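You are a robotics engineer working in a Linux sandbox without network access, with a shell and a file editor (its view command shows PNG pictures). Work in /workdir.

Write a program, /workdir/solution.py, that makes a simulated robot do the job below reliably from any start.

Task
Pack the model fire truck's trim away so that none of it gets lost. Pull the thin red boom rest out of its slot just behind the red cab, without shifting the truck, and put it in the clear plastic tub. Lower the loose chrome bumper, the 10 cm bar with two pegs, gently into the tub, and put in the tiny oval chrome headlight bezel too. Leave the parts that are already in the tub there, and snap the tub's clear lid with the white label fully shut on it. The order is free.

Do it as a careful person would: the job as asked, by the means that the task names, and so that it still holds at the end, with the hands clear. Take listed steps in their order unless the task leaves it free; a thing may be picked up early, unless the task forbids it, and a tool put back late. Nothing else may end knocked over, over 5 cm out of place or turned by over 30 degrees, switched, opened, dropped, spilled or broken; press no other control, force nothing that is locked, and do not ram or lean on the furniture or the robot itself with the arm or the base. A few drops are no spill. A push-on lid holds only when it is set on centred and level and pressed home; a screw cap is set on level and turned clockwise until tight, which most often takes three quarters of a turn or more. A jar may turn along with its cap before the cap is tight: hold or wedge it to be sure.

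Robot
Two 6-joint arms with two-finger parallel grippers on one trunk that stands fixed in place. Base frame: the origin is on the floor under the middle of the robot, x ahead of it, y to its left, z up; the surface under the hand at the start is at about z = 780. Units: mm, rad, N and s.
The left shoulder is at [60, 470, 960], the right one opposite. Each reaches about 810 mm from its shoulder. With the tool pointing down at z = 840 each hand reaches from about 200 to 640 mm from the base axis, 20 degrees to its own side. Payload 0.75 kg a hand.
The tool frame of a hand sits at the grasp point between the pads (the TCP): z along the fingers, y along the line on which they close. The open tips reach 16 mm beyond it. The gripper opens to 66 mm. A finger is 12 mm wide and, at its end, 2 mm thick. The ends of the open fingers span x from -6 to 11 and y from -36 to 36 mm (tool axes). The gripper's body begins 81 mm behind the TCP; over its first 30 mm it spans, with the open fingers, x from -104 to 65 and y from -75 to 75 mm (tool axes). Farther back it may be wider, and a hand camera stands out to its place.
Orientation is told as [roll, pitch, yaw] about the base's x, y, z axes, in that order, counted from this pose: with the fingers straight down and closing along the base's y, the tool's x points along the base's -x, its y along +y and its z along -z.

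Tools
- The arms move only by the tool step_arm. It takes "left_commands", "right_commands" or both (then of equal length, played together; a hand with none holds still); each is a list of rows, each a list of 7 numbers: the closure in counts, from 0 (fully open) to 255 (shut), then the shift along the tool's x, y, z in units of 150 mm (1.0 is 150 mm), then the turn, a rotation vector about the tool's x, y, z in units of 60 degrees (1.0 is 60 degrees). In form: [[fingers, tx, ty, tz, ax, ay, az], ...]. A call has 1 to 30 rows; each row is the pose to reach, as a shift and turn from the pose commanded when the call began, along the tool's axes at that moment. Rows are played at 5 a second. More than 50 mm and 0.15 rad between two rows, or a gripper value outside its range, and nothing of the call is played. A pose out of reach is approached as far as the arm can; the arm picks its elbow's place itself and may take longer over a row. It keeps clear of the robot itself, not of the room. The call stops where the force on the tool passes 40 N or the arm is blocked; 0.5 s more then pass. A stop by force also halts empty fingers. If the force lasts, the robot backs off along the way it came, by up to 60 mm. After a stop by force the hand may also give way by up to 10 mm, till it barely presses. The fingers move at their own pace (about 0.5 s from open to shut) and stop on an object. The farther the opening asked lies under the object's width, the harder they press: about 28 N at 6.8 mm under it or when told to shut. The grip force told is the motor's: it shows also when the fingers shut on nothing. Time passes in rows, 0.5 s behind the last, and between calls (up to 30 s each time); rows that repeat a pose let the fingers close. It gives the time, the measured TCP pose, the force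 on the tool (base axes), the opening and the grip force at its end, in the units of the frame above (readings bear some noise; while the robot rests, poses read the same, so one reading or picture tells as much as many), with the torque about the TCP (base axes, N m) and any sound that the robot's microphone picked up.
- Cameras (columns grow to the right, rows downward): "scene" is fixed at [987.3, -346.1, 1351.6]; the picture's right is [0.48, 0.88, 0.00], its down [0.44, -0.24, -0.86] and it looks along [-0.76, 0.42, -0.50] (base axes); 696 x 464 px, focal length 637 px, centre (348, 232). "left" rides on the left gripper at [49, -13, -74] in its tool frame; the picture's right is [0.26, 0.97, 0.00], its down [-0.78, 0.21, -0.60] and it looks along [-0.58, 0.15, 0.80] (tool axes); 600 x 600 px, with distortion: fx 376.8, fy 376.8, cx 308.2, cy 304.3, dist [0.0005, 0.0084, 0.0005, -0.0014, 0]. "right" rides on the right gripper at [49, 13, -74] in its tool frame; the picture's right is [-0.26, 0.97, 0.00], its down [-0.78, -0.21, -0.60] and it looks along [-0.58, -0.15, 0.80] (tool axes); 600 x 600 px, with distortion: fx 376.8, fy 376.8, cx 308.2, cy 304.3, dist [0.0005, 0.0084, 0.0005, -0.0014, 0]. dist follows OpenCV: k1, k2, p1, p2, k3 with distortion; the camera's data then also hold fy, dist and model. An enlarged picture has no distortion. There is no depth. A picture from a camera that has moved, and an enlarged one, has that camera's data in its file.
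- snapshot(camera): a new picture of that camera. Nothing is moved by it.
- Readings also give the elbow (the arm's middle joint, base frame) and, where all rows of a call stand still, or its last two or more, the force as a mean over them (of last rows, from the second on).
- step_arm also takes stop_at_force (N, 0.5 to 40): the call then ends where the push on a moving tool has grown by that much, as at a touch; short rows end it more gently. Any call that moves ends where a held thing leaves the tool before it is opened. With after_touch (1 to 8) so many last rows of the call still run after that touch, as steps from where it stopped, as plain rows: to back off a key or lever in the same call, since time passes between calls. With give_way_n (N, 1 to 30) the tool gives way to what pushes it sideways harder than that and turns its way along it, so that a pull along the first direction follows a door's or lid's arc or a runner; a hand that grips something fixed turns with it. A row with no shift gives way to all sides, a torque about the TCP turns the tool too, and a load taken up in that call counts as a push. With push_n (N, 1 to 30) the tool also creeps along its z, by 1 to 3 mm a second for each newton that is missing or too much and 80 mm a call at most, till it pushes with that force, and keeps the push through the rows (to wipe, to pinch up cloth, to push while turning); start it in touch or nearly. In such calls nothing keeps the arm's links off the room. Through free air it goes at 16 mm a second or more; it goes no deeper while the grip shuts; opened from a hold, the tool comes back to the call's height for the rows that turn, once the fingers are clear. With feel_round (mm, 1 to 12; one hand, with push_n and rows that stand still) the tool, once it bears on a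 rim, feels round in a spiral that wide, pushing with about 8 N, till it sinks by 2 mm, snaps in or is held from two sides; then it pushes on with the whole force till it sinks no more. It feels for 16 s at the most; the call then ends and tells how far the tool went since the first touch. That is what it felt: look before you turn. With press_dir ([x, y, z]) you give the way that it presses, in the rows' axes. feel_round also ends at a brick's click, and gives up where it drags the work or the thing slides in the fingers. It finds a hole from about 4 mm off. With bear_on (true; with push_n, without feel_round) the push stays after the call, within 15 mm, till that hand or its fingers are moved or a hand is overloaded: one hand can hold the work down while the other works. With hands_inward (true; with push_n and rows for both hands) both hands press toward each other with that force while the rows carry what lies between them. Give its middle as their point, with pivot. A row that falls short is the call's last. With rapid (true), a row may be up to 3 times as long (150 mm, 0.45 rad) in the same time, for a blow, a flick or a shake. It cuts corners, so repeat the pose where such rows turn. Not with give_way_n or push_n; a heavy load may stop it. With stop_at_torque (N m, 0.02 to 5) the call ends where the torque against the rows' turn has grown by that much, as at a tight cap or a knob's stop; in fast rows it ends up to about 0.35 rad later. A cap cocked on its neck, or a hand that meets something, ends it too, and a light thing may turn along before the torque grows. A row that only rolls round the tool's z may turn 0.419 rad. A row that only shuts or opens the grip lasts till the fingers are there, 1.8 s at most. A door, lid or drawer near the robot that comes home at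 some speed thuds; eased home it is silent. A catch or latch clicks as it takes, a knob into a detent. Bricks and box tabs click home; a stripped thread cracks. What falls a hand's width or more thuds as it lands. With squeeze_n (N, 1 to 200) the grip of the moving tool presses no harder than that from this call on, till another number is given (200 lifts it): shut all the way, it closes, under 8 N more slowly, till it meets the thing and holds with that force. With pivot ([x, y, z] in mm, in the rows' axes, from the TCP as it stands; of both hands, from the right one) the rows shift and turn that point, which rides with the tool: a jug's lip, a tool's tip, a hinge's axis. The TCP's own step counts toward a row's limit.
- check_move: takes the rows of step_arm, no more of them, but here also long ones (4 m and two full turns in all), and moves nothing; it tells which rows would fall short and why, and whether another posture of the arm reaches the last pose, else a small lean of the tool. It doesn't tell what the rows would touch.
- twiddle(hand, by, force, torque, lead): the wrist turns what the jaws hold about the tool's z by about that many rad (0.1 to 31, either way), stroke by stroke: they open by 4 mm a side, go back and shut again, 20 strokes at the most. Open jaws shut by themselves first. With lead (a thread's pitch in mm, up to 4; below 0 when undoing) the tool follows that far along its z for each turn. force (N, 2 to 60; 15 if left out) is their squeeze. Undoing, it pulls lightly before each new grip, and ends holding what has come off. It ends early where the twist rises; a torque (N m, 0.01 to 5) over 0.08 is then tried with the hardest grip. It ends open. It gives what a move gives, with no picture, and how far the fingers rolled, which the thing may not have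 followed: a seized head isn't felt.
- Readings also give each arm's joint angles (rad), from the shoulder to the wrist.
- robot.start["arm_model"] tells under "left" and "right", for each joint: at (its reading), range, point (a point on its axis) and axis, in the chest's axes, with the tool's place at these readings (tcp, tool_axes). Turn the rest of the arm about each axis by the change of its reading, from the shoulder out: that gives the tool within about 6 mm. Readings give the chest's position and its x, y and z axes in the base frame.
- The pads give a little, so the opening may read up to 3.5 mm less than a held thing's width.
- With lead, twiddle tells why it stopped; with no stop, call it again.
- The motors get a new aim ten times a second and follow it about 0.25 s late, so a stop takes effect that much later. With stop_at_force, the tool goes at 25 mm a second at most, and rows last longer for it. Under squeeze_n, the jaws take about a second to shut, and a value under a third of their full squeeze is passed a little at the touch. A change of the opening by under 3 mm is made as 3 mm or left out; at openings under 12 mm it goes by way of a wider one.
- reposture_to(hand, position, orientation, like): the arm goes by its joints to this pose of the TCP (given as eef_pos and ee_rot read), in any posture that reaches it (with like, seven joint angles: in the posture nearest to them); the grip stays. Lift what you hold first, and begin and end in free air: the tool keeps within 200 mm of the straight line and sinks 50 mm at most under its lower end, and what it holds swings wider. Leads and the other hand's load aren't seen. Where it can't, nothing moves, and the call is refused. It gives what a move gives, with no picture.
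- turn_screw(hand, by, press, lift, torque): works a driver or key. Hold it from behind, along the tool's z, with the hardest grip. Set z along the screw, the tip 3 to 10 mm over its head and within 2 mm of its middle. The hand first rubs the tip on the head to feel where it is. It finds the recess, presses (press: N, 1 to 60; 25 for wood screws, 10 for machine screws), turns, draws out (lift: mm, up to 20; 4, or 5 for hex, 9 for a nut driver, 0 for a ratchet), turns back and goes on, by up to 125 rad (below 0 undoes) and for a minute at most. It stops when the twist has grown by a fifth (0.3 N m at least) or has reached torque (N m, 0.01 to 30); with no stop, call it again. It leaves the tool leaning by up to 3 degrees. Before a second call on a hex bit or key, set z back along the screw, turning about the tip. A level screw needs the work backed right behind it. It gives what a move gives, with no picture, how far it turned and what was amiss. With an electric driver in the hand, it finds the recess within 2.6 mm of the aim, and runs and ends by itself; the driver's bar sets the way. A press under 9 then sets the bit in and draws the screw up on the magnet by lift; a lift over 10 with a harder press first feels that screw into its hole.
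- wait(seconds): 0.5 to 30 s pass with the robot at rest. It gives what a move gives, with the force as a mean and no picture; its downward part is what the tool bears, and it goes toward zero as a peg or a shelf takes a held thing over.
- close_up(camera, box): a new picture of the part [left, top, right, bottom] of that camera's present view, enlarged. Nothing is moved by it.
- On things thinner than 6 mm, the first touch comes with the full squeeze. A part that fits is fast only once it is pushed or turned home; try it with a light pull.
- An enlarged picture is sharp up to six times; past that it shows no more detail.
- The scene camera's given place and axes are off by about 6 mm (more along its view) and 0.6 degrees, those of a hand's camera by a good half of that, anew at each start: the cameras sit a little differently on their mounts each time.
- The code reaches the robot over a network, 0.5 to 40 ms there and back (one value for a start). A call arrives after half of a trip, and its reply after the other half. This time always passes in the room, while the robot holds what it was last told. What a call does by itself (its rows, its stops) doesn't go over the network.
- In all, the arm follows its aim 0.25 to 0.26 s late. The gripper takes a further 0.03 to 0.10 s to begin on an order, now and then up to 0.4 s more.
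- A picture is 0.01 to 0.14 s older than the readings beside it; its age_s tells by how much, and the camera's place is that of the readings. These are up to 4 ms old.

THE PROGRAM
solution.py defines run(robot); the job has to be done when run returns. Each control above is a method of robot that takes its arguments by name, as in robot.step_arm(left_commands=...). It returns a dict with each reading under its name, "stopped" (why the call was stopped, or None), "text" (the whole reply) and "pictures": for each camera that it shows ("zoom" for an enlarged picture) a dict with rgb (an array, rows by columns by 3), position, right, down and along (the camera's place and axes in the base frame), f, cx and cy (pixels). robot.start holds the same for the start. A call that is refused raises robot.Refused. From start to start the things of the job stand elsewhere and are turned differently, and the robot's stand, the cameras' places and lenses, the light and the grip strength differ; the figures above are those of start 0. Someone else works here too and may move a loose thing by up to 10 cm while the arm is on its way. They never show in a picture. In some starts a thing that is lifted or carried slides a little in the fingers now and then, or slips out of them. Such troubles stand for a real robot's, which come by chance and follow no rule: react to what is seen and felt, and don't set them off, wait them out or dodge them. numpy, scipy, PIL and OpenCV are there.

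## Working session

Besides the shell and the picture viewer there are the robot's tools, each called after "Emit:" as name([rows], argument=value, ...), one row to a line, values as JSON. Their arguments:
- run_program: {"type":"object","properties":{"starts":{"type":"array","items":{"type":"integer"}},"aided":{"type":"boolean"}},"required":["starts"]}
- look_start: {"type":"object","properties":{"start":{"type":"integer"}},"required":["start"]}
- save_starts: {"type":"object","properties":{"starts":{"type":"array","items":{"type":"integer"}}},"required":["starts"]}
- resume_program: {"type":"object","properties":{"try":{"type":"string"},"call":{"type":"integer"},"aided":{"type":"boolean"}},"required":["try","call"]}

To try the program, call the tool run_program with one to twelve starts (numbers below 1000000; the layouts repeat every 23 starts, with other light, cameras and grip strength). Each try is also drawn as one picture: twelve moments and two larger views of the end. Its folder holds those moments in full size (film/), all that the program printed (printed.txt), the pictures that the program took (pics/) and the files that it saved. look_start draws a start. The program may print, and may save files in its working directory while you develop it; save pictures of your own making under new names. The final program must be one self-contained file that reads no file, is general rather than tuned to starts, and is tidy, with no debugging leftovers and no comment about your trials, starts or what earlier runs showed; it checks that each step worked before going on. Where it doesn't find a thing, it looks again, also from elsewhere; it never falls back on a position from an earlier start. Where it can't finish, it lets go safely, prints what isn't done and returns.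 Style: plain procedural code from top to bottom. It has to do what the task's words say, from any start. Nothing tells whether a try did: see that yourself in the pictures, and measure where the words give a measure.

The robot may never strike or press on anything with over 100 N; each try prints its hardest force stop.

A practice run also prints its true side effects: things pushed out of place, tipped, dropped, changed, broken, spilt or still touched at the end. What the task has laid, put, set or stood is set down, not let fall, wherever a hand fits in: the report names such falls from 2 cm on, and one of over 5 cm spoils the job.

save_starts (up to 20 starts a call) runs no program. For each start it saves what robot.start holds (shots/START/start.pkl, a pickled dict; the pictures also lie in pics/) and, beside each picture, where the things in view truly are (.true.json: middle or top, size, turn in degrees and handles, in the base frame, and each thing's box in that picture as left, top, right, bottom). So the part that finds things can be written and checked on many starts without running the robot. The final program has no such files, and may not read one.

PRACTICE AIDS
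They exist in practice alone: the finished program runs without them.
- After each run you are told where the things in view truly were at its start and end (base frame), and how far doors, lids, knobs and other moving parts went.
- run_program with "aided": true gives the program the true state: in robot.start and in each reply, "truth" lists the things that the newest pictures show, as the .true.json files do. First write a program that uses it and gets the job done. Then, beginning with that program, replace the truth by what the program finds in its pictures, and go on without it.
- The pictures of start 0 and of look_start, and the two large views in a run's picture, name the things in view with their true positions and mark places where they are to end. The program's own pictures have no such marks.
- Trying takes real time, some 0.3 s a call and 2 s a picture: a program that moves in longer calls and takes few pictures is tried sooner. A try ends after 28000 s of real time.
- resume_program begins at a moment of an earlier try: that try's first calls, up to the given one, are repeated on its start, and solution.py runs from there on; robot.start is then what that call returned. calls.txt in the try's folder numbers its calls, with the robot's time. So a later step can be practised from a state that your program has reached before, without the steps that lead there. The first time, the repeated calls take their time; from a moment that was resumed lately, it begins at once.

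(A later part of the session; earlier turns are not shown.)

Emit:
run_program(starts=[4012,4013,4014,4015,4016,4017,4018,4019,4020,4021,4022,4023], aided=false)

```text
start 4012: the program ran to its end; ended at 435 s after 245 calls; force stops 0; side effects: none; picture: runs/059_start4012/film.png
truly, at the start (base frame, mm): boom rest middle [638.0, -147.0, 854.0], turned -89.0 degrees; parts tub middle [392.0, -156.0, 805.0], turned 169.0 degrees; chrome bumper middle [384.0, 13.0, 792.0], turned -144.0 degrees; headlight bezel middle [285.0, 72.0, 782.0], turned 128.0 degrees; tub lid middle [380.0, -350.0, 783.0], turned -90.0 degrees; rear left wheel middle [608.0, -375.0, 804.0], turned to -0.0 degrees (shut 0.0, open 360.0); roof beacon middle [408.0, -176.0, 786.0], turned 165.0 degrees; model extinguisher middle [395.0, -113.0, 785.0], turned 175.0 degrees; roof beacon middle [377.0, -168.0, 786.0], turned 165.0 degrees; model extinguisher middle [416.0, -119.0, 785.0], turned 165.0 degrees; model fire truck middle [639.0, -249.0, 824.0], turned -89.0 degrees; magnifier head middle [652.0, 68.0, 1254.0], turned to -0.0 degrees (shut -15.0, open 60.0); wax tin middle [555.0, -680.0, 787.0], turned -90.0 degrees; putty stick middle [726.0, -386.0, 784.0], turned -90.0 degrees; cocktail stick middle [721.0, -452.0, 784.0], turned -90.0 degrees; truck cab middle [637.0, -72.0, 841.0], turned -89.0 degrees
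truly, at the end (base frame, mm): boom rest middle [361.0, -133.0, 783.0], turned 142.0 degrees; parts tub middle [391.0, -153.0, 805.0], turned 169.0 degrees; chrome bumper middle [385.0, -192.0, 794.0], turned 109.0 degrees; headlight bezel middle [407.0, -148.0, 783.0], turned -101.0 degrees; rear left wheel middle [608.0, -377.0, 804.0], turned to 5.9 degrees (shut 0.0, open 360.0); tub lid middle [391.0, -153.0, 828.0], turned -11.0 degrees; roof beacon middle [406.0, -173.0, 786.0], turned 165.0 degrees; roof beacon middle [374.0, -164.0, 786.0], turned 168.0 degrees; wax tin middle [555.0, -680.0, 787.0], turned -90.0 degrees; model extinguisher middle [414.0, -115.0, 785.0], turned 165.0 degrees; model extinguisher middle [392.0, -110.0, 785.0], turned 175.0 degrees; model fire truck middle [640.0, -251.0, 824.0], turned -89.0 degrees
truly, parts that move: rear left wheel turns from 0 (shut) to 360 (open) degrees: -0 at the start, -0 to 5.9 on the way, 5.9 at the end; magnifier head turns from -15 (shut) to 60 (open) degrees: -0 at the start, -0 to -0 on the way, -0 at the end; front left wheel turns from 0 (shut) to 360 (open) degrees: -0 at the start, -0 to 5.2 on the way, 5.2 at the end; clothes peg leg turns from 0 (shut) to 14 (open) degrees: -0 at the start, -0 to -0 on the way, -0 at the end; clothes peg leg turns from 0 (shut) to 14 (open) degrees: -0 at the start, -0 to -0 on the way, -0 at the end; clothes peg leg turns from 0 (shut) to 14 (open) degrees: -0 at the start, -0 to -0 on the way, -0 at the end; clothes peg leg turns from 0 (shut) to 14 (open) degrees: -0 at the start, -0 to -0 on the way, -0 at the end
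The lid slipped out of the fingers.
The trim is in the tub and the lid is shut.

start 4013: the program ran to its end; ended at 438 s after 234 calls; force stops 1, the hardest at 40 N; side effects: none; picture: runs/059_start4013/film.png
truly, at the start (base frame, mm): boom rest middle [638.0, 53.0, 854.0], turned -89.0 degrees; parts tub middle [390.0, 31.0, 805.0], turned -11.0 degrees; chrome bumper middle [393.0, 240.0, 792.0], turned -103.0 degrees; headlight bezel middle [320.0, 298.0, 782.0], turned 36.0 degrees; tub lid middle [380.0, -150.0, 783.0], turned -90.0 degrees; model extinguisher middle [366.0, -7.0, 785.0], turned -15.0 degrees; model extinguisher middle [387.0, -12.0, 785.0], turned -5.0 degrees; roof beacon middle [374.0, 51.0, 786.0], turned -15.0 degrees; roof beacon middle [405.0, 43.0, 786.0], turned -15.0 degrees; rear left wheel middle [608.0, -175.0, 804.0], turned to -0.0 degrees (shut 0.0, open 360.0); model fire truck middle [640.0, -49.0, 824.0], turned -89.0 degrees; magnifier head middle [652.0, 268.0, 1254.0], turned to -0.0 degrees (shut -15.0, open 60.0); front left wheel middle [595.0, 104.0, 804.0], turned to -0.0 degrees (shut 0.0, open 360.0); truck cab middle [637.0, 128.0, 841.0], turned -89.0 degrees
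truly, at the end (base frame, mm): boom rest middle [418.0, 11.0, 783.0], turned 174.0 degrees; parts tub middle [387.0, 35.0, 805.0], turned -11.0 degrees; chrome bumper middle [398.0, 89.0, 794.0], turned 79.0 degrees; headlight bezel middle [368.0, 30.0, 783.0], turned 80.0 degrees; wax tin middle [555.0, -480.0, 787.0], turned -90.0 degrees; cement brush middle [545.0, -661.0, 783.0], turned -92.0 degrees; dusting brush middle [507.0, -684.0, 785.0], turned -89.0 degrees; wide paint brush middle [580.0, -662.0, 784.0], turned -86.0 degrees; fine paint brush middle [612.0, -661.0, 783.0], turned -89.0 degrees; mixing cup middle [670.0, -570.0, 801.0], turned -90.0 degrees; magnifier head middle [652.0, 268.0, 1254.0], turned to -0.0 degrees (shut -15.0, open 60.0)
truly, parts that move: rear left wheel turns from 0 (shut) to 360 (open) degrees: -0 at the start, -5.6 to -0 on the way, -5.6 at the end; magnifier head turns from -15 (shut) to 60 (open) degrees: -0 at the start, -0 to -0 on the way, -0 at the end; front left wheel turns from 0 (shut) to 360 (open) degrees: -0 at the start, -5.6 to 4.1 on the way, -5.6 at the end; clothes peg leg turns from 0 (shut) to 14 (open) degrees: -0 at the start, -0 to -0 on the way, -0 at the end; clothes peg leg turns from 0 (shut) to 14 (open) degrees: -0 at the start, -0 to -0 on the way, -0 at the end; clothes peg leg turns from 0 (shut) to 14 (open) degrees: -0 at the start, -0 to -0 on the way, -0 at the end; clothes peg leg turns from 0 (shut) to 14 (open) degrees: -0 at the start, -0 to -0 on the way, -0 at the end; front right wheel turns from 0 (shut) to 360 (open) degrees: -0 at the start, -0 to -0 on the way, -0 at the end
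The trim is in the tub and the lid is shut.

start 4014: the program ran to its end; ended at 410 s after 220 calls; force stops 0; side effects: none; picture: runs/059_start4014/film.png
truly, at the start (base frame, mm): boom rest middle [638.0, 53.0, 854.0], turned -89.0 degrees; parts tub middle [390.0, 19.0, 805.0], turned 73.0 degrees; chrome bumper middle [376.0, 303.0, 792.0], turned -88.0 degrees; headlight bezel middle [354.0, 183.0, 782.0], turned -139.0 degrees; roof beacon middle [368.0, 5.0, 786.0], turned 69.0 degrees; tub lid middle [380.0, -150.0, 783.0], turned -90.0 degrees; roof beacon middle [379.0, 35.0, 786.0], turned 69.0 degrees; model extinguisher middle [425.0, -9.0, 785.0], turned 69.0 degrees; model extinguisher middle [432.0, 12.0, 785.0], turned 79.0 degrees; magnifier head middle [652.0, 268.0, 1254.0], turned to -0.0 degrees (shut -15.0, open 60.0); rear left wheel middle [608.0, -175.0, 804.0], turned to -0.0 degrees (shut 0.0, open 360.0); model fire truck middle [640.0, -49.0, 824.0], turned -89.0 degrees; front left wheel middle [595.0, 104.0, 804.0], turned to -0.0 degrees (shut 0.0, open 360.0); truck cab middle [637.0, 128.0, 841.0], turned -89.0 degrees
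truly, at the end (base frame, mm): boom rest middle [418.0, 54.0, 783.0], turned -115.0 degrees; parts tub middle [388.0, 22.0, 805.0], turned 73.0 degrees; chrome bumper middle [342.0, 46.0, 794.0], turned 134.0 degrees; headlight bezel middle [392.0, 5.0, 783.0], turned -2.0 degrees; wax tin middle [555.0, -480.0, 787.0], turned -90.0 degrees; cement brush middle [545.0, -661.0, 783.0], turned -92.0 degrees; dusting brush middle [507.0, -684.0, 785.0], turned -89.0 degrees; wide paint brush middle [580.0, -662.0, 784.0], turned -86.0 degrees; fine paint brush middle [612.0, -661.0, 783.0], turned -89.0 degrees; mixing cup middle [670.0, -570.0, 801.0], turned -90.0 degrees
truly, parts that move: magnifier head turns from -15 (shut) to 60 (open) degrees: -0 at the start, -0 to -0 on the way, -0 at the end; rear left wheel turns from 0 (shut) to 360 (open) degrees: -0 at the start, -2.1 to -0 on the way, -2.1 at the end; front left wheel turns from 0 (shut) to 360 (open) degrees: -0 at the start, -2.1 to 4.4 on the way, -2.1 at the end; clothes peg leg turns from 0 (shut) to 14 (open) degrees: -0 at the start, -0 to -0 on the way, -0 at the end; clothes peg leg turns from 0 (shut) to 14 (open) degrees: -0 at the start, -0 to -0 on the way, -0 at the end; clothes peg leg turns from 0 (shut) to 14 (open) degrees: -0 at the start, -0 to -0 on the way, -0 at the end; clothes peg leg turns from 0 (shut) to 14 (open) degrees: -0 at the start, -0 to -0 on the way, -0 at the end
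The trim is in the tub and the lid is shut.

start 4015: the program ran to its end; ended at 430 s after 229 calls; force stops 0; side effects: none; picture: runs/059_start4015/film.png
truly, at the start (base frame, mm): boom rest middle [638.0, 54.0, 854.0], turned -89.0 degrees; parts tub middle [364.0, 29.0, 805.0], turned -2.0 degrees; chrome bumper middle [331.0, 303.0, 792.0], turned 6.0 degrees; headlight bezel middle [246.0, 59.0, 782.0], turned -100.0 degrees; tub lid middle [380.0, -150.0, 783.0], turned -90.0 degrees; model extinguisher middle [346.0, -12.0, 785.0], turned -6.0 degrees; model extinguisher middle [368.0, -14.0, 785.0], turned 4.0 degrees; roof beacon middle [345.0, 47.0, 786.0], turned -6.0 degrees; roof beacon middle [377.0, 43.0, 786.0], turned -6.0 degrees; truck cab middle [637.0, 128.0, 841.0], turned -89.0 degrees; front left wheel middle [595.0, 104.0, 804.0], turned to -0.0 degrees (shut 0.0, open 360.0); rear left wheel middle [608.0, -175.0, 804.0], turned to -0.0 degrees (shut 0.0, open 360.0); model fire truck middle [640.0, -49.0, 824.0], turned -89.0 degrees
truly, at the end (base frame, mm): boom rest middle [400.0, 16.0, 783.0], turned 180.0 degrees; parts tub middle [364.0, 28.0, 805.0], turned -2.0 degrees; chrome bumper middle [364.0, 82.0, 794.0], turned 103.0 degrees; headlight bezel middle [344.0, 21.0, 783.0], turned 88.0 degrees; clothes peg leg middle [520.0, 590.0, 790.0], turned to -0.0 degrees (shut 0.0, open 14.0); wax tin middle [555.0, -480.0, 787.0], turned -90.0 degrees; clothes peg middle [520.0, 585.0, 784.0], turned -95.0 degrees; clothes peg leg middle [550.0, 590.0, 790.0], turned to -0.0 degrees (shut 0.0, open 14.0); clothes peg middle [550.0, 585.0, 784.0], turned -87.0 degrees; clothes peg leg middle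 [579.0, 590.0, 790.0], turned to -0.0 degrees (shut 0.0, open 14.0); clothes peg middle [580.0, 585.0, 784.0], turned -79.0 degrees; cement brush middle [545.0, -661.0, 783.0], turned -92.0 degrees; dusting brush middle [507.0, -684.0, 785.0], turned -89.0 degrees; wide paint brush middle [580.0, -662.0, 784.0], turned -86.0 degrees; fine paint brush middle [612.0, -661.0, 783.0], turned -89.0 degrees; mixing cup middle [670.0, -570.0, 801.0], turned -90.0 degrees
truly, parts that move: front left wheel turns from 0 (shut) to 360 (open) degrees: -0 at the start, -0 to 2.3 on the way, 2.3 at the end; rear left wheel turns from 0 (shut) to 360 (open) degrees: -0 at the start, -0 to 2.3 on the way, 2.3 at the end; clothes peg leg turns from 0 (shut) to 14 (open) degrees: -0 at the start, -0 to -0 on the way, -0 at the end; clothes peg leg turns from 0 (shut) to 14 (open) degrees: -0 at the start, -0 to -0 on the way, -0 at the end; clothes peg leg turns from 0 (shut) to 14 (open) degrees: -0 at the start, -0 to -0 on the way, -0 at the end
The trim is in the tub and the lid is shut.

start 4016: the program ran to its end; ended at 423 s after 223 calls; force stops 0; side effects: none; picture: runs/059_start4016/film.png
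truly, at the start (base frame, mm): boom rest middle [638.0, 54.0, 854.0], turned -89.0 degrees; parts tub middle [372.0, 47.0, 805.0], turned -140.0 degrees; chrome bumper middle [450.0, 289.0, 792.0], turned -29.0 degrees; headlight bezel middle [300.0, 299.0, 782.0], turned 7.0 degrees; tub lid middle [380.0, -150.0, 783.0], turned -90.0 degrees; roof beacon middle [372.0, 28.0, 786.0], turned -144.0 degrees; roof beacon middle [398.0, 47.0, 786.0], turned -143.0 degrees; model extinguisher middle [340.0, 76.0, 785.0], turned -134.0 degrees; model extinguisher middle [358.0, 90.0, 785.0], turned -144.0 degrees; magnifier head middle [651.0, 268.0, 1254.0], turned to -0.0 degrees (shut -15.0, open 60.0); rear left wheel middle [608.0, -175.0, 804.0], turned to -0.0 degrees (shut 0.0, open 360.0); truck cab middle [637.0, 128.0, 841.0], turned -89.0 degrees; model fire truck middle [640.0, -49.0, 824.0], turned -89.0 degrees; front left wheel middle [595.0, 104.0, 804.0], turned to -0.0 degrees (shut 0.0, open 360.0); clothes peg leg middle [520.0, 590.0, 790.0], turned to -0.0 degrees (shut 0.0, open 14.0); clothes peg middle [520.0, 585.0, 784.0], turned -95.0 degrees
truly, at the end (base frame, mm): boom rest middle [333.0, 34.0, 783.0], turned -167.0 degrees; parts tub middle [367.0, 45.0, 805.0], turned -139.0 degrees; chrome bumper middle [406.0, 1.0, 794.0], turned -49.0 degrees; headlight bezel middle [373.0, 63.0, 783.0], turned -34.0 degrees; clothes peg leg middle [520.0, 590.0, 790.0], turned to -0.0 degrees (shut 0.0, open 14.0); wax tin middle [555.0, -480.0, 787.0], turned -90.0 degrees; clothes peg leg middle [550.0, 590.0, 790.0], turned to -0.0 degrees (shut 0.0, open 14.0); clothes peg leg middle [579.0, 590.0, 790.0], turned to -0.0 degrees (shut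 0.0, open 14.0); clothes peg middle [580.0, 585.0, 784.0], turned -79.0 degrees; cement brush middle [545.0, -661.0, 783.0], turned -92.0 degrees; dusting brush middle [507.0, -684.0, 785.0], turned -89.0 degrees; wide paint brush middle [580.0, -662.0, 784.0], turned -86.0 degrees; fine paint brush middle [612.0, -661.0, 783.0], turned -89.0 degrees; mixing cup middle [670.0, -570.0, 801.0], turned -90.0 degrees; model extinguisher middle [353.0, 88.0, 785.0], turned -143.0 degrees; magnifier head middle [651.0, 268.0, 1254.0], turned to -0.0 degrees (shut -15.0, open 60.0)
truly, parts that move: magnifier head turns from -15 (shut) to 60 (open) degrees: -0 at the start, -0 to -0 on the way, -0 at the end; rear left wheel turns from 0 (shut) to 360 (open) degrees: -0 at the start, -7.4 to -0 on the way, -7.4 at the end; front left wheel turns from 0 (shut) to 360 (open) degrees: -0 at the start, -7.4 to -0 on the way, -7.4 at the end; clothes peg leg turns from 0 (shut) to 14 (open) degrees: -0 at the start, -0 to -0 on the way, -0 at the end; clothes peg leg turns from 0 (shut) to 14 (open) degrees: -0 at the start, -0 to -0 on the way, -0 at the end; clothes peg leg turns from 0 (shut) to 14 (open) degrees: -0 at the start, -0 to -0 on the way, -0 at the end; clothes peg leg turns from 0 (shut) to 14 (open) degrees: -0 at the start, -0 to -0 on the way, -0 at the end
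The trim is in the tub and the lid is shut.

start 4017: the program ran to its end; ended at 394 s after 210 calls; force stops 0; side effects: bumper was dropped, not set down; chrome bumper was let fall 5 cm into its place; picture: runs/059_start4017/film.png
truly, at the start (base frame, mm): boom rest middle [638.0, 104.0, 854.0], turned -89.0 degrees; parts tub middle [380.0, 80.0, 805.0], turned -90.0 degrees; chrome bumper middle [430.0, 211.0, 792.0], turned 122.0 degrees; headlight bezel middle [354.0, 263.0, 782.0], turned -174.0 degrees; tub lid middle [380.0, -100.0, 783.0], turned -90.0 degrees; model extinguisher middle [337.0, 75.0, 785.0], turned -84.0 degrees; roof beacon middle [395.0, 68.0, 786.0], turned -94.0 degrees; model extinguisher middle [339.0, 97.0, 785.0], turned -94.0 degrees; roof beacon middle [397.0, 100.0, 786.0], turned -94.0 degrees; truck cab middle [637.0, 178.0, 841.0], turned -89.0 degrees; magnifier head middle [651.0, 318.0, 1254.0], turned to -0.0 degrees (shut -15.0, open 60.0); front left wheel middle [595.0, 154.0, 804.0], turned to -0.0 degrees (shut 0.0, open 360.0); rear left wheel middle [608.0, -125.0, 804.0], turned to -0.0 degrees (shut 0.0, open 360.0); model fire truck middle [640.0, 1.0, 824.0], turned -89.0 degrees
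truly, at the end (base frame, mm): boom rest middle [364.0, 50.0, 783.0], turned -109.0 degrees; parts tub middle [380.0, 82.0, 805.0], turned -90.0 degrees; chrome bumper middle [397.0, 91.0, 785.0], turned -116.0 degrees; headlight bezel middle [422.0, 50.0, 783.0], turned 105.0 degrees; wax tin middle [555.0, -430.0, 787.0], turned -90.0 degrees; dusting brush middle [507.0, -634.0, 785.0], turned -89.0 degrees; cement brush middle [545.0, -611.0, 783.0], turned -92.0 degrees; wide paint brush middle [580.0, -612.0, 784.0], turned -86.0 degrees; fine paint brush middle [612.0, -611.0, 783.0], turned -89.0 degrees; mixing cup middle [670.0, -520.0, 801.0], turned -90.0 degrees; magnifier head middle [651.0, 318.0, 1254.0], turned to -0.0 degrees (shut -15.0, open 60.0); tub lid middle [380.0, 82.0, 828.0], turned -90.0 degrees; model extinguisher middle [338.0, 99.0, 785.0], turned -94.0 degrees; roof beacon middle [396.0, 102.0, 786.0], turned -95.0 degrees; mixing cup middle [695.0, -590.0, 801.0], turned -90.0 degrees; truck cab middle [637.0, 180.0, 841.0], turned -89.0 degrees
truly, parts that move: magnifier head turns from -15 (shut) to 60 (open) degrees: -0 at the start, -0 to -0 on the way, -0 at the end; front left wheel turns from 0 (shut) to 360 (open) degrees: -0 at the start, -5.6 to -0 on the way, -5.6 at the end; rear left wheel turns from 0 (shut) to 360 (open) degrees: -0 at the start, -5.6 to -0 on the way, -5.6 at the end; clothes peg leg turns from 0 (shut) to 14 (open) degrees: -0 at the start, -0 to -0 on the way, -0 at the end; clothes peg leg turns from 0 (shut) to 14 (open) degrees: -0 at the start, -0 to -0 on the way, -0 at the end; clothes peg leg turns from 0 (shut) to 14 (open) degrees: -0 at the start, -0 to -0 on the way, -0 at the end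; front right wheel turns from 0 (shut) to 360 (open) degrees: -5.6 at the start, -5.6 to -5.6 on the way, -5.6 at the end; clothes peg leg turns from 0 (shut) to 14 (open) degrees: -0 at the start, -0 to -0 on the way, -0 at the end
The bumper slipped out of the fingers.
The trim is in the tub and the lid is shut.

start 4018: the program ran to its end; ended at 429 s after 238 calls; force stops 0; side effects: none; picture: runs/059_start4018/film.png
truly, at the start (base frame, mm): boom rest middle [638.0, 54.0, 854.0], turned -89.0 degrees; parts tub middle [401.0, 11.0, 805.0], turned -99.0 degrees; chrome bumper middle [297.0, 230.0, 792.0], turned 147.0 degrees; headlight bezel middle [273.0, 124.0, 782.0], turned -63.0 degrees; tub lid middle [380.0, -150.0, 783.0], turned -90.0 degrees; model extinguisher middle [358.0, 13.0, 785.0], turned -93.0 degrees; roof beacon middle [414.0, -3.0, 786.0], turned -103.0 degrees; model extinguisher middle [363.0, 34.0, 785.0], turned -103.0 degrees; roof beacon middle [421.0, 28.0, 786.0], turned -103.0 degrees; front left wheel middle [595.0, 104.0, 804.0], turned to -0.0 degrees (shut 0.0, open 360.0); rear left wheel middle [608.0, -175.0, 804.0], turned to -0.0 degrees (shut 0.0, open 360.0); truck cab middle [637.0, 128.0, 841.0], turned -89.0 degrees; model fire truck middle [640.0, -49.0, 824.0], turned -89.0 degrees; front right wheel middle [679.0, 106.0, 804.0], turned to -0.0 degrees (shut 0.0, open 360.0); magnifier head middle [651.0, 268.0, 1254.0], turned to -0.0 degrees (shut -15.0, open 60.0)
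truly, at the end (base frame, mm): boom rest middle [384.0, -18.0, 783.0], turned -134.0 degrees; parts tub middle [403.0, 14.0, 805.0], turned -98.0 degrees; chrome bumper middle [445.0, 11.0, 794.0], turned 171.0 degrees; headlight bezel middle [397.0, 33.0, 783.0], turned -7.0 degrees; clothes peg leg middle [520.0, 590.0, 790.0], turned to -0.0 degrees (shut 0.0, open 14.0); clothes peg middle [520.0, 585.0, 784.0], turned -95.0 degrees; wax tin middle [555.0, -480.0, 787.0], turned -90.0 degrees; clothes peg leg middle [550.0, 590.0, 790.0], turned to -0.0 degrees (shut 0.0, open 14.0); clothes peg middle [550.0, 585.0, 784.0], turned -87.0 degrees; clothes peg leg middle [579.0, 590.0, 790.0], turned to -0.0 degrees (shut 0.0, open 14.0); clothes peg middle [580.0, 585.0, 784.0], turned -79.0 degrees; cement brush middle [545.0, -661.0, 783.0], turned -92.0 degrees; dusting brush middle [507.0, -684.0, 785.0], turned -89.0 degrees; wide paint brush middle [580.0, -662.0, 784.0], turned -86.0 degrees; fine paint brush middle [612.0, -661.0, 783.0], turned -89.0 degrees; mixing cup middle [670.0, -570.0, 801.0], turned -90.0 degrees
truly, parts that move: front left wheel turns from 0 (shut) to 360 (open) degrees: -0 at the start, -0 to 2.4 on the way, 2.4 at the end; rear left wheel turns from 0 (shut) to 360 (open) degrees: -0 at the start, -0 to 2.4 on the way, 2.4 at the end; front right wheel turns from 0 (shut) to 360 (open) degrees: -0 at the start, -0 to 2.4 on the way, 2.4 at the end; magnifier head turns from -15 (shut) to 60 (open) degrees: -0 at the start, -0 to -0 on the way, -0 at the end; clothes peg leg turns from 0 (shut) to 14 (open) degrees: -0 at the start, -0 to -0 on the way, -0 at the end; clothes peg leg turns from 0 (shut) to 14 (open) degrees: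 -0 at the start, -0 to -0 on the way, -0 at the end; clothes peg leg turns from 0 (shut) to 14 (open) degrees: -0 at the start, -0 to -0 on the way, -0 at the end; clothes peg leg turns from 0 (shut) to 14 (open) degrees: -0 at the start, -0 to -0 on the way, -0 at the end
The lid slipped out of the fingers.
The lid slipped out of the fingers.
Not done: lid

start 4019: the program ran to its end; ended at 430 s after 230 calls; force stops 0; side effects: none; picture: runs/059_start4019/film.png
truly, at the start (base frame, mm): boom rest middle [638.0, 53.0, 854.0], turned -89.0 degrees; parts tub middle [406.0, 29.0, 805.0], turned 109.0 degrees; chrome bumper middle [379.0, 268.0, 792.0], turned 99.0 degrees; headlight bezel middle [351.0, 145.0, 782.0], turned 109.0 degrees; tub lid middle [380.0, -150.0, 783.0], turned -90.0 degrees; roof beacon middle [396.0, 5.0, 786.0], turned 105.0 degrees; roof beacon middle [388.0, 36.0, 786.0], turned 105.0 degrees; model extinguisher middle [451.0, 26.0, 785.0], turned 105.0 degrees; model extinguisher middle [445.0, 48.0, 785.0], turned 115.0 degrees; rear left wheel middle [608.0, -175.0, 804.0], turned to -0.0 degrees (shut 0.0, open 360.0); model fire truck middle [640.0, -49.0, 824.0], turned -89.0 degrees; magnifier head middle [652.0, 268.0, 1254.0], turned to -0.0 degrees (shut -15.0, open 60.0); front left wheel middle [595.0, 104.0, 804.0], turned to -0.0 degrees (shut 0.0, open 360.0); truck cab middle [637.0, 128.0, 841.0], turned -89.0 degrees
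truly, at the end (base frame, mm): boom rest middle [400.0, 64.0, 783.0], turned -66.0 degrees; parts tub middle [398.0, 28.0, 805.0], turned 109.0 degrees; chrome bumper middle [349.0, 8.0, 794.0], turned -145.0 degrees; headlight bezel middle [415.0, 9.0, 783.0], turned 19.0 degrees; wax tin middle [555.0, -480.0, 787.0], turned -90.0 degrees; clothes peg leg middle [521.0, 590.0, 790.0], turned to -0.0 degrees (shut 0.0, open 14.0); clothes peg middle [520.0, 585.0, 784.0], turned -95.0 degrees; clothes peg leg middle [550.0, 590.0, 790.0], turned to -0.0 degrees (shut 0.0, open 14.0); clothes peg middle [550.0, 585.0, 784.0], turned -87.0 degrees; clothes peg leg middle [579.0, 590.0, 790.0], turned to -0.0 degrees (shut 0.0, open 14.0); clothes peg middle [580.0, 585.0, 784.0], turned -79.0 degrees; cement brush middle [545.0, -661.0, 783.0], turned -92.0 degrees; dusting brush middle [507.0, -684.0, 785.0], turned -89.0 degrees; wide paint brush middle [580.0, -662.0, 784.0], turned -86.0 degrees; fine paint brush middle [612.0, -661.0, 783.0], turned -89.0 degrees; mixing cup middle [670.0, -570.0, 801.0], turned -90.0 degrees
truly, parts that move: rear left wheel turns from 0 (shut) to 360 (open) degrees: -0 at the start, -2.3 to -0 on the way, -2.3 at the end; magnifier head turns from -15 (shut) to 60 (open) degrees: -0 at the start, -0 to -0 on the way, -0 at the end; front left wheel turns from 0 (shut) to 360 (open) degrees: -0 at the start, -2.3 to -0 on the way, -2.3 at the end; clothes peg leg turns from 0 (shut) to 14 (open) degrees: -0 at the start, -0 to -0 on the way, -0 at the end; clothes peg leg turns from 0 (shut) to 14 (open) degrees: -0 at the start, -0 to -0 on the way, -0 at the end; front right wheel turns from 0 (shut) to 360 (open) degrees: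 -0 at the start, -2.3 to -0 on the way, -2.3 at the end; clothes peg leg turns from 0 (shut) to 14 (open) degrees: -0 at the start, -0 to -0 on the way, -0 at the end; clothes peg leg turns from 0 (shut) to 14 (open) degrees: -0 at the start, -0 to -0 on the way, -0 at the end
The trim is in the tub and the lid is shut.

start 4020: the program ran to its end; ended at 402 s after 216 calls; force stops 0; side effects: none; picture: runs/059_start4020/film.png
truly, at the start (base frame, mm): boom rest middle [638.0, 54.0, 854.0], turned -89.0 degrees; parts tub middle [380.0, 30.0, 805.0], turned -90.0 degrees; chrome bumper middle [396.0, 166.0, 792.0], turned -134.0 degrees; headlight bezel middle [256.0, 174.0, 782.0], turned 154.0 degrees; tub lid middle [380.0, -150.0, 783.0], turned -90.0 degrees; model extinguisher middle [337.0, 25.0, 785.0], turned -84.0 degrees; roof beacon middle [397.0, 50.0, 786.0], turned -94.0 degrees; model extinguisher middle [339.0, 47.0, 785.0], turned -94.0 degrees; roof beacon middle [395.0, 18.0, 786.0], turned -94.0 degrees; truck cab middle [637.0, 128.0, 841.0], turned -89.0 degrees; front left wheel middle [595.0, 104.0, 804.0], turned to -0.0 degrees (shut 0.0, open 360.0); model fire truck middle [640.0, -49.0, 824.0], turned -89.0 degrees; rear left wheel middle [608.0, -175.0, 804.0], turned to -0.0 degrees (shut 0.0, open 360.0)
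truly, at the end (base frame, mm): boom rest middle [362.0, -1.0, 783.0], turned -117.0 degrees; parts tub middle [376.0, 32.0, 805.0], turned -90.0 degrees; chrome bumper middle [416.0, 31.0, 794.0], turned -151.0 degrees; headlight bezel middle [369.0, 51.0, 783.0], turned 0.0 degrees; clothes peg leg middle [520.0, 590.0, 790.0], turned to -0.0 degrees (shut 0.0, open 14.0); wax tin middle [555.0, -480.0, 787.0], turned -90.0 degrees; clothes peg leg middle [550.0, 590.0, 790.0], turned to -0.0 degrees (shut 0.0, open 14.0); clothes peg middle [550.0, 585.0, 784.0], turned -87.0 degrees; clothes peg leg middle [579.0, 590.0, 790.0], turned to -0.0 degrees (shut 0.0, open 14.0); clothes peg middle [580.0, 585.0, 784.0], turned -79.0 degrees; cement brush middle [545.0, -661.0, 783.0], turned -92.0 degrees; dusting brush middle [507.0, -684.0, 785.0], turned -89.0 degrees; wide paint brush middle [580.0, -662.0, 784.0], turned -86.0 degrees; fine paint brush middle [612.0, -661.0, 783.0], turned -89.0 degrees; mixing cup middle [670.0, -570.0, 801.0], turned -90.0 degrees
truly, parts that move: front left wheel turns from 0 (shut) to 360 (open) degrees: -0 at the start, -2.4 to 5.4 on the way, -1.6 at the end; rear left wheel turns from 0 (shut) to 360 (open) degrees: -0 at the start, -0 to 5.7 on the way, 5.7 at the end; clothes peg leg turns from 0 (shut) to 14 (open) degrees: -0 at the start, -0 to -0 on the way, -0 at the end; clothes peg leg turns from 0 (shut) to 14 (open) degrees: -0 at the start, -0 to -0 on the way, -0 at the end; clothes peg leg turns from 0 (shut) to 14 (open) degrees: -0 at the start, -0 to -0 on the way, -0 at the end; front right wheel turns from 0 (shut) to 360 (open) degrees: -0 at the start, -0 to -0 on the way, -0 at the end
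The trim is in the tub and the lid is shut.

start 4021: the program ran to its end; ended at 450 s after 230 calls; force stops 0; side effects: none; picture: runs/059_start4021/film.png
truly, at the start (base frame, mm): boom rest middle [638.0, 53.0, 854.0], turned -89.0 degrees; parts tub middle [371.0, 11.0, 805.0], turned -78.0 degrees; chrome bumper middle [396.0, 298.0, 792.0], turned -129.0 degrees; headlight bezel middle [247.0, 54.0, 782.0], turned -160.0 degrees; tub lid middle [380.0, -150.0, 783.0], turned -90.0 degrees; model extinguisher middle [330.0, -3.0, 785.0], turned -72.0 degrees; roof beacon middle [388.0, 2.0, 786.0], turned -82.0 degrees; model extinguisher middle [327.0, 19.0, 785.0], turned -82.0 degrees; roof beacon middle [383.0, 34.0, 786.0], turned -82.0 degrees; rear left wheel middle [608.0, -175.0, 804.0], turned to -0.0 degrees (shut 0.0, open 360.0); model fire truck middle [640.0, -49.0, 824.0], turned -89.0 degrees; front left wheel middle [595.0, 104.0, 804.0], turned to -0.0 degrees (shut 0.0, open 360.0); truck cab middle [637.0, 128.0, 841.0], turned -89.0 degrees
truly, at the end (base frame, mm): boom rest middle [360.0, -29.0, 783.0], turned -104.0 degrees; parts tub middle [367.0, 8.0, 805.0], turned -77.0 degrees; chrome bumper middle [425.0, 23.0, 794.0], turned 13.0 degrees; headlight bezel middle [353.0, 22.0, 783.0], turned 11.0 degrees; wax tin middle [555.0, -480.0, 787.0], turned -90.0 degrees; cement brush middle [545.0, -661.0, 783.0], turned -92.0 degrees; dusting brush middle [507.0, -684.0, 785.0], turned -89.0 degrees; wide paint brush middle [580.0, -662.0, 784.0], turned -86.0 degrees; mixing cup middle [670.0, -570.0, 801.0], turned -90.0 degrees; fine paint brush middle [612.0, -661.0, 783.0], turned -89.0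 degrees; mixing cup middle [695.0, -640.0, 801.0], turned -90.0 degrees; rear left wheel middle [608.0, -174.0, 804.0], turned to -0.8 degrees (shut 0.0, open 360.0)
truly, parts that move: rear left wheel turns from 0 (shut) to 360 (open) degrees: -0 at the start, -0.8 to -0 on the way, -0.8 at the end; front left wheel turns from 0 (shut) to 360 (open) degrees: -0 at the start, -0.8 to 5.6 on the way, -0.8 at the end; clothes peg leg turns from 0 (shut) to 14 (open) degrees: -0 at the start, -0 to -0 on the way, -0 at the end; clothes peg leg turns from 0 (shut) to 14 (open) degrees: -0 at the start, -0 to -0 on the way, -0 at the end; clothes peg leg turns from 0 (shut) to 14 (open) degrees: -0 at the start, -0 to -0 on the way, -0 at the end
The trim is in the tub and the lid is shut.

start 4022: the program ran to its end; ended at 422 s after 227 calls; force stops 0; side effects: none; picture: runs/059_start4022/film.png
truly, at the start (base frame, mm): boom rest middle [638.0, 103.0, 854.0], turned -89.0 degrees; parts tub middle [371.0, 86.0, 805.0], turned -130.0 degrees; chrome bumper middle [403.0, 315.0, 792.0], turned -24.0 degrees; headlight bezel middle [279.0, 259.0, 782.0], turned -38.0 degrees; tub lid middle [380.0, -100.0, 783.0], turned -90.0 degrees; roof beacon middle [374.0, 67.0, 786.0], turned -134.0 degrees; roof beacon middle [397.0, 90.0, 786.0], turned -134.0 degrees; magnifier head middle [652.0, 318.0, 1254.0], turned to -0.0 degrees (shut -15.0, open 60.0); model extinguisher middle [335.0, 109.0, 785.0], turned -124.0 degrees; model extinguisher middle [350.0, 126.0, 785.0], turned -134.0 degrees; truck cab middle [637.0, 178.0, 841.0], turned -89.0 degrees; front left wheel middle [595.0, 154.0, 804.0], turned to -0.0 degrees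 (shut 0.0, open 360.0); rear left wheel middle [608.0, -125.0, 804.0], turned to -0.0 degrees (shut 0.0, open 360.0); model fire truck middle [640.0, 1.0, 824.0], turned -89.0 degrees; clothes peg leg middle [521.0, 640.0, 790.0], turned to -0.0 degrees (shut 0.0, open 14.0); clothes peg middle [520.0, 635.0, 784.0], turned -95.0 degrees
truly, at the end (base frame, mm): boom rest middle [332.0, 79.0, 783.0], turned 46.0 degrees; parts tub middle [371.0, 87.0, 805.0], turned -130.0 degrees; chrome bumper middle [415.0, 50.0, 794.0], turned -40.0 degrees; headlight bezel middle [374.0, 109.0, 783.0], turned -40.0 degrees; wax tin middle [555.0, -430.0, 787.0], turned -90.0 degrees; clothes peg leg middle [521.0, 640.0, 790.0], turned to -0.0 degrees (shut 0.0, open 14.0); clothes peg middle [520.0, 635.0, 784.0], turned -95.0 degrees; dusting brush middle [507.0, -634.0, 785.0], turned -89.0 degrees; cement brush middle [545.0, -611.0, 783.0], turned -92.0 degrees; clothes peg leg middle [550.0, 640.0, 790.0], turned to -0.0 degrees (shut 0.0, open 14.0); clothes peg middle [550.0, 635.0, 784.0], turned -87.0 degrees; clothes peg leg middle [579.0, 640.0, 790.0], turned to -0.0 degrees (shut 0.0, open 14.0); wide paint brush middle [580.0, -612.0, 784.0], turned -86.0 degrees; clothes peg middle [580.0, 635.0, 784.0], turned -79.0 degrees; fine paint brush middle [612.0, -611.0, 783.0], turned -89.0 degrees; mixing cup middle [670.0, -520.0, 801.0], turned -90.0 degrees
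truly, parts that move: magnifier head turns from -15 (shut) to 60 (open) degrees: -0 at the start, -0 to -0 on the way, -0 at the end; front left wheel turns from 0 (shut) to 360 (open) degrees: -0 at the start, -0 to 4.7 on the way, 0.8 at the end; rear left wheel turns from 0 (shut) to 360 (open) degrees: -0 at the start, -0 to 0.8 on the way, 0.8 at the end; clothes peg leg turns from 0 (shut) to 14 (open) degrees: -0 at the start, -0 to -0 on the way, -0 at the end; clothes peg leg turns from 0 (shut) to 14 (open) degrees: -0 at the start, -0 to -0 on the way, -0 at the end; clothes peg leg turns from 0 (shut) to 14 (open) degrees: -0 at the start, -0 to -0 on the way, -0 at the end; clothes peg leg turns from 0 (shut) to 14 (open) degrees: -0 at the start, -0 to -0 on the way, -0 at the end
The lid slipped out of the fingers.
The trim is in the tub and the lid is shut.

start 4023: the program ran to its end; ended at 438 s after 243 calls; force stops 0; side effects: none; picture: runs/059_start4023/film.png
truly, at the start (base frame, mm): boom rest middle [638.0, 103.0, 854.0], turned -89.0 degrees; parts tub middle [405.0, 85.0, 805.0], turned 6.0 degrees; chrome bumper middle [426.0, 392.0, 792.0], turned 43.0 degrees; headlight bezel middle [343.0, 211.0, 782.0], turned -135.0 degrees; tub lid middle [380.0, -100.0, 783.0], turned -90.0 degrees; model extinguisher middle [392.0, 42.0, 785.0], turned 2.0 degrees; model extinguisher middle [414.0, 43.0, 785.0], turned 12.0 degrees; roof beacon middle [383.0, 100.0, 786.0], turned 2.0 degrees; roof beacon middle [416.0, 101.0, 786.0], turned 2.0 degrees; rear left wheel middle [608.0, -125.0, 804.0], turned to -0.0 degrees (shut 0.0, open 360.0); model fire truck middle [640.0, 1.0, 824.0], turned -89.0 degrees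; front left wheel middle [595.0, 154.0, 804.0], turned to -0.0 degrees (shut 0.0, open 360.0); truck cab middle [637.0, 178.0, 841.0], turned -89.0 degrees
truly, at the end (base frame, mm): boom rest middle [443.0, 75.0, 783.0], turned -170.0 degrees; parts tub middle [406.0, 86.0, 805.0], turned 5.0 degrees; chrome bumper middle [403.0, 143.0, 794.0], turned 96.0 degrees; headlight bezel middle [388.0, 76.0, 783.0], turned -86.0 degrees; wax tin middle [555.0, -430.0, 787.0], turned -90.0 degrees; dusting brush middle [507.0, -634.0, 785.0], turned -89.0 degrees; cement brush middle [545.0, -611.0, 783.0], turned -92.0 degrees; wide paint brush middle [580.0, -612.0, 784.0], turned -86.0 degrees; fine paint brush middle [612.0, -611.0, 783.0], turned -89.0 degrees; mixing cup middle [670.0, -520.0, 801.0], turned -90.0 degrees; tub lid middle [406.0, 86.0, 828.0], turned -175.0 degrees; roof beacon middle [385.0, 101.0, 786.0], turned 0.0 degrees; mixing cup middle [695.0, -590.0, 801.0], turned -90.0 degrees; roof beacon middle [418.0, 101.0, 786.0], turned 2.0 degrees
truly, parts that move: rear left wheel turns from 0 (shut) to 360 (open) degrees: -0 at the start, -5.6 to -0 on the way, -5.6 at the end; front left wheel turns from 0 (shut) to 360 (open) degrees: -0 at the start, -5.6 to 3.6 on the way, -5.6 at the end; clothes peg leg turns from 0 (shut) to 14 (open) degrees: -0 at the start, -0 to -0 on the way, -0 at the end; clothes peg leg turns from 0 (shut) to 14 (open) degrees: -0 at the start, -0 to -0 on the way, -0 at the end; clothes peg leg turns from 0 (shut) to 14 (open) degrees: -0 at the start, -0 to -0 on the way, -0 at the end; clothes peg leg turns from 0 (shut) to 14 (open) degrees: -0 at the start, -0 to -0 on the way, -0 at the end
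The trim is in the tub and the lid is shut.
```

```bash
cd /workdir; cp solution.py solution_059.py; rm -rf src_059; cp -r src src_059; python3 - <<'E'
import glob, cv2, numpy as np, re
def sheet(s,sl,out,size=280):
    fs=sorted(glob.glob(f'runs/059_start{s}/pics/*.png'),key=lambda p:int(re.match(r'\d+',p.split('/')[-1]).group()))[sl]
    t=[]
    for f in fs:
        im=cv2.resize(cv2.imread(f),(size,size),interpolation=cv2.INTER_AREA); cv2.putText(im,f'{s} {f.split("/")[-1][:-4]}',(3,14),0,0.5,(0,255,255),1); t.append(im)
    while len(t)%5: t.append(t[0]*0)
    cv2.imwrite(out,np.vstack([np.hstack(t[i:i+5]) for i in range(0,len(t),5)]))
sheet(4018,slice(-20,None),'dev/s4018.png')
sheet(4017,slice(24,34),'dev/s4017.png')
E
awk '$2>325' runs/059_start4018/calls.txt | awk '{printf "%s:%s:%s ", $1,$2,substr($4,1,2)}'; echo; awk '$2>105 && $2<175' runs/059_start4017/calls.txt | awk '{printf "%s:%s:%s ", $1,$2,substr($4,1,2)}'
```

```text
177:326.1:st 178:327.6:st 179:329.0:st 180:330.3:st 181:331.5:st 182:333.4:st 183:335.2:st 184:337.1:st 185:339.4:st 186:343.3:st 187:345.5:st 188:345.5:sn 189:349.6:st 190:351.3:st 191:351.4:sn 192:353.8:st 193:353.8:sn 194:356.2:st 195:356.2:sn 196:360.5:st 197:362.3:st 198:362.3:sn 199:364.6:st 200:364.6:sn 201:367.1:st 202:367.1:sn 203:370.3:st 204:370.3:sn 205:374.6:st 206:377.2:st 207:377.2:sn 208:379.5:st 209:379.5:sn 210:383.3:st 211:383.3:sn 212:387.3:st 213:389.8:st 214:389.8:sn 215:392.3:st 216:392.3:sn 217:394.6:st 218:394.6:sn 219:396.8:st 220:396.8:sn 221:400.9:st 222:403.5:st 223:403.5:sn 224:405.9:st 225:405.9:sn 226:408.5:st 227:408.6:sn 228:412.6:st 229:415.2:st 230:415.2:sn 231:417.5:st 232:417.6:sn 233:420.2:st 234:420.2:sn 235:424.2:st 236:424.2:sn 237:426.1:st 238:429.4:st 
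50:107.5:st 51:108.5:st 52:108.5:sn 53:108.7:cl 54:118.4:st 55:118.4:sn 56:118.8:cl 57:121.0:st 58:122.1:st 59:123.6:st 60:125.0:st 61:126.3:st 62:127.6:st 63:129.0:st 64:130.9:st 65:133.1:st 66:133.1:cl 67:138.4:st 68:140.8:st 69:143.3:st 70:145.0:st 71:145.1:sn 72:148.2:st 73:148.3:sn 74:153.0:st 75:154.2:st 76:154.2:sn 77:154.4:cl 78:159.3:st 79:164.1:st 80:166.4:st 81:166.4:sn 82:166.5:cl 83:168.3:st 84:169.4:st 85:170.9:st 86:172.3:st 87:173.6:st 88:174.7:st 
```

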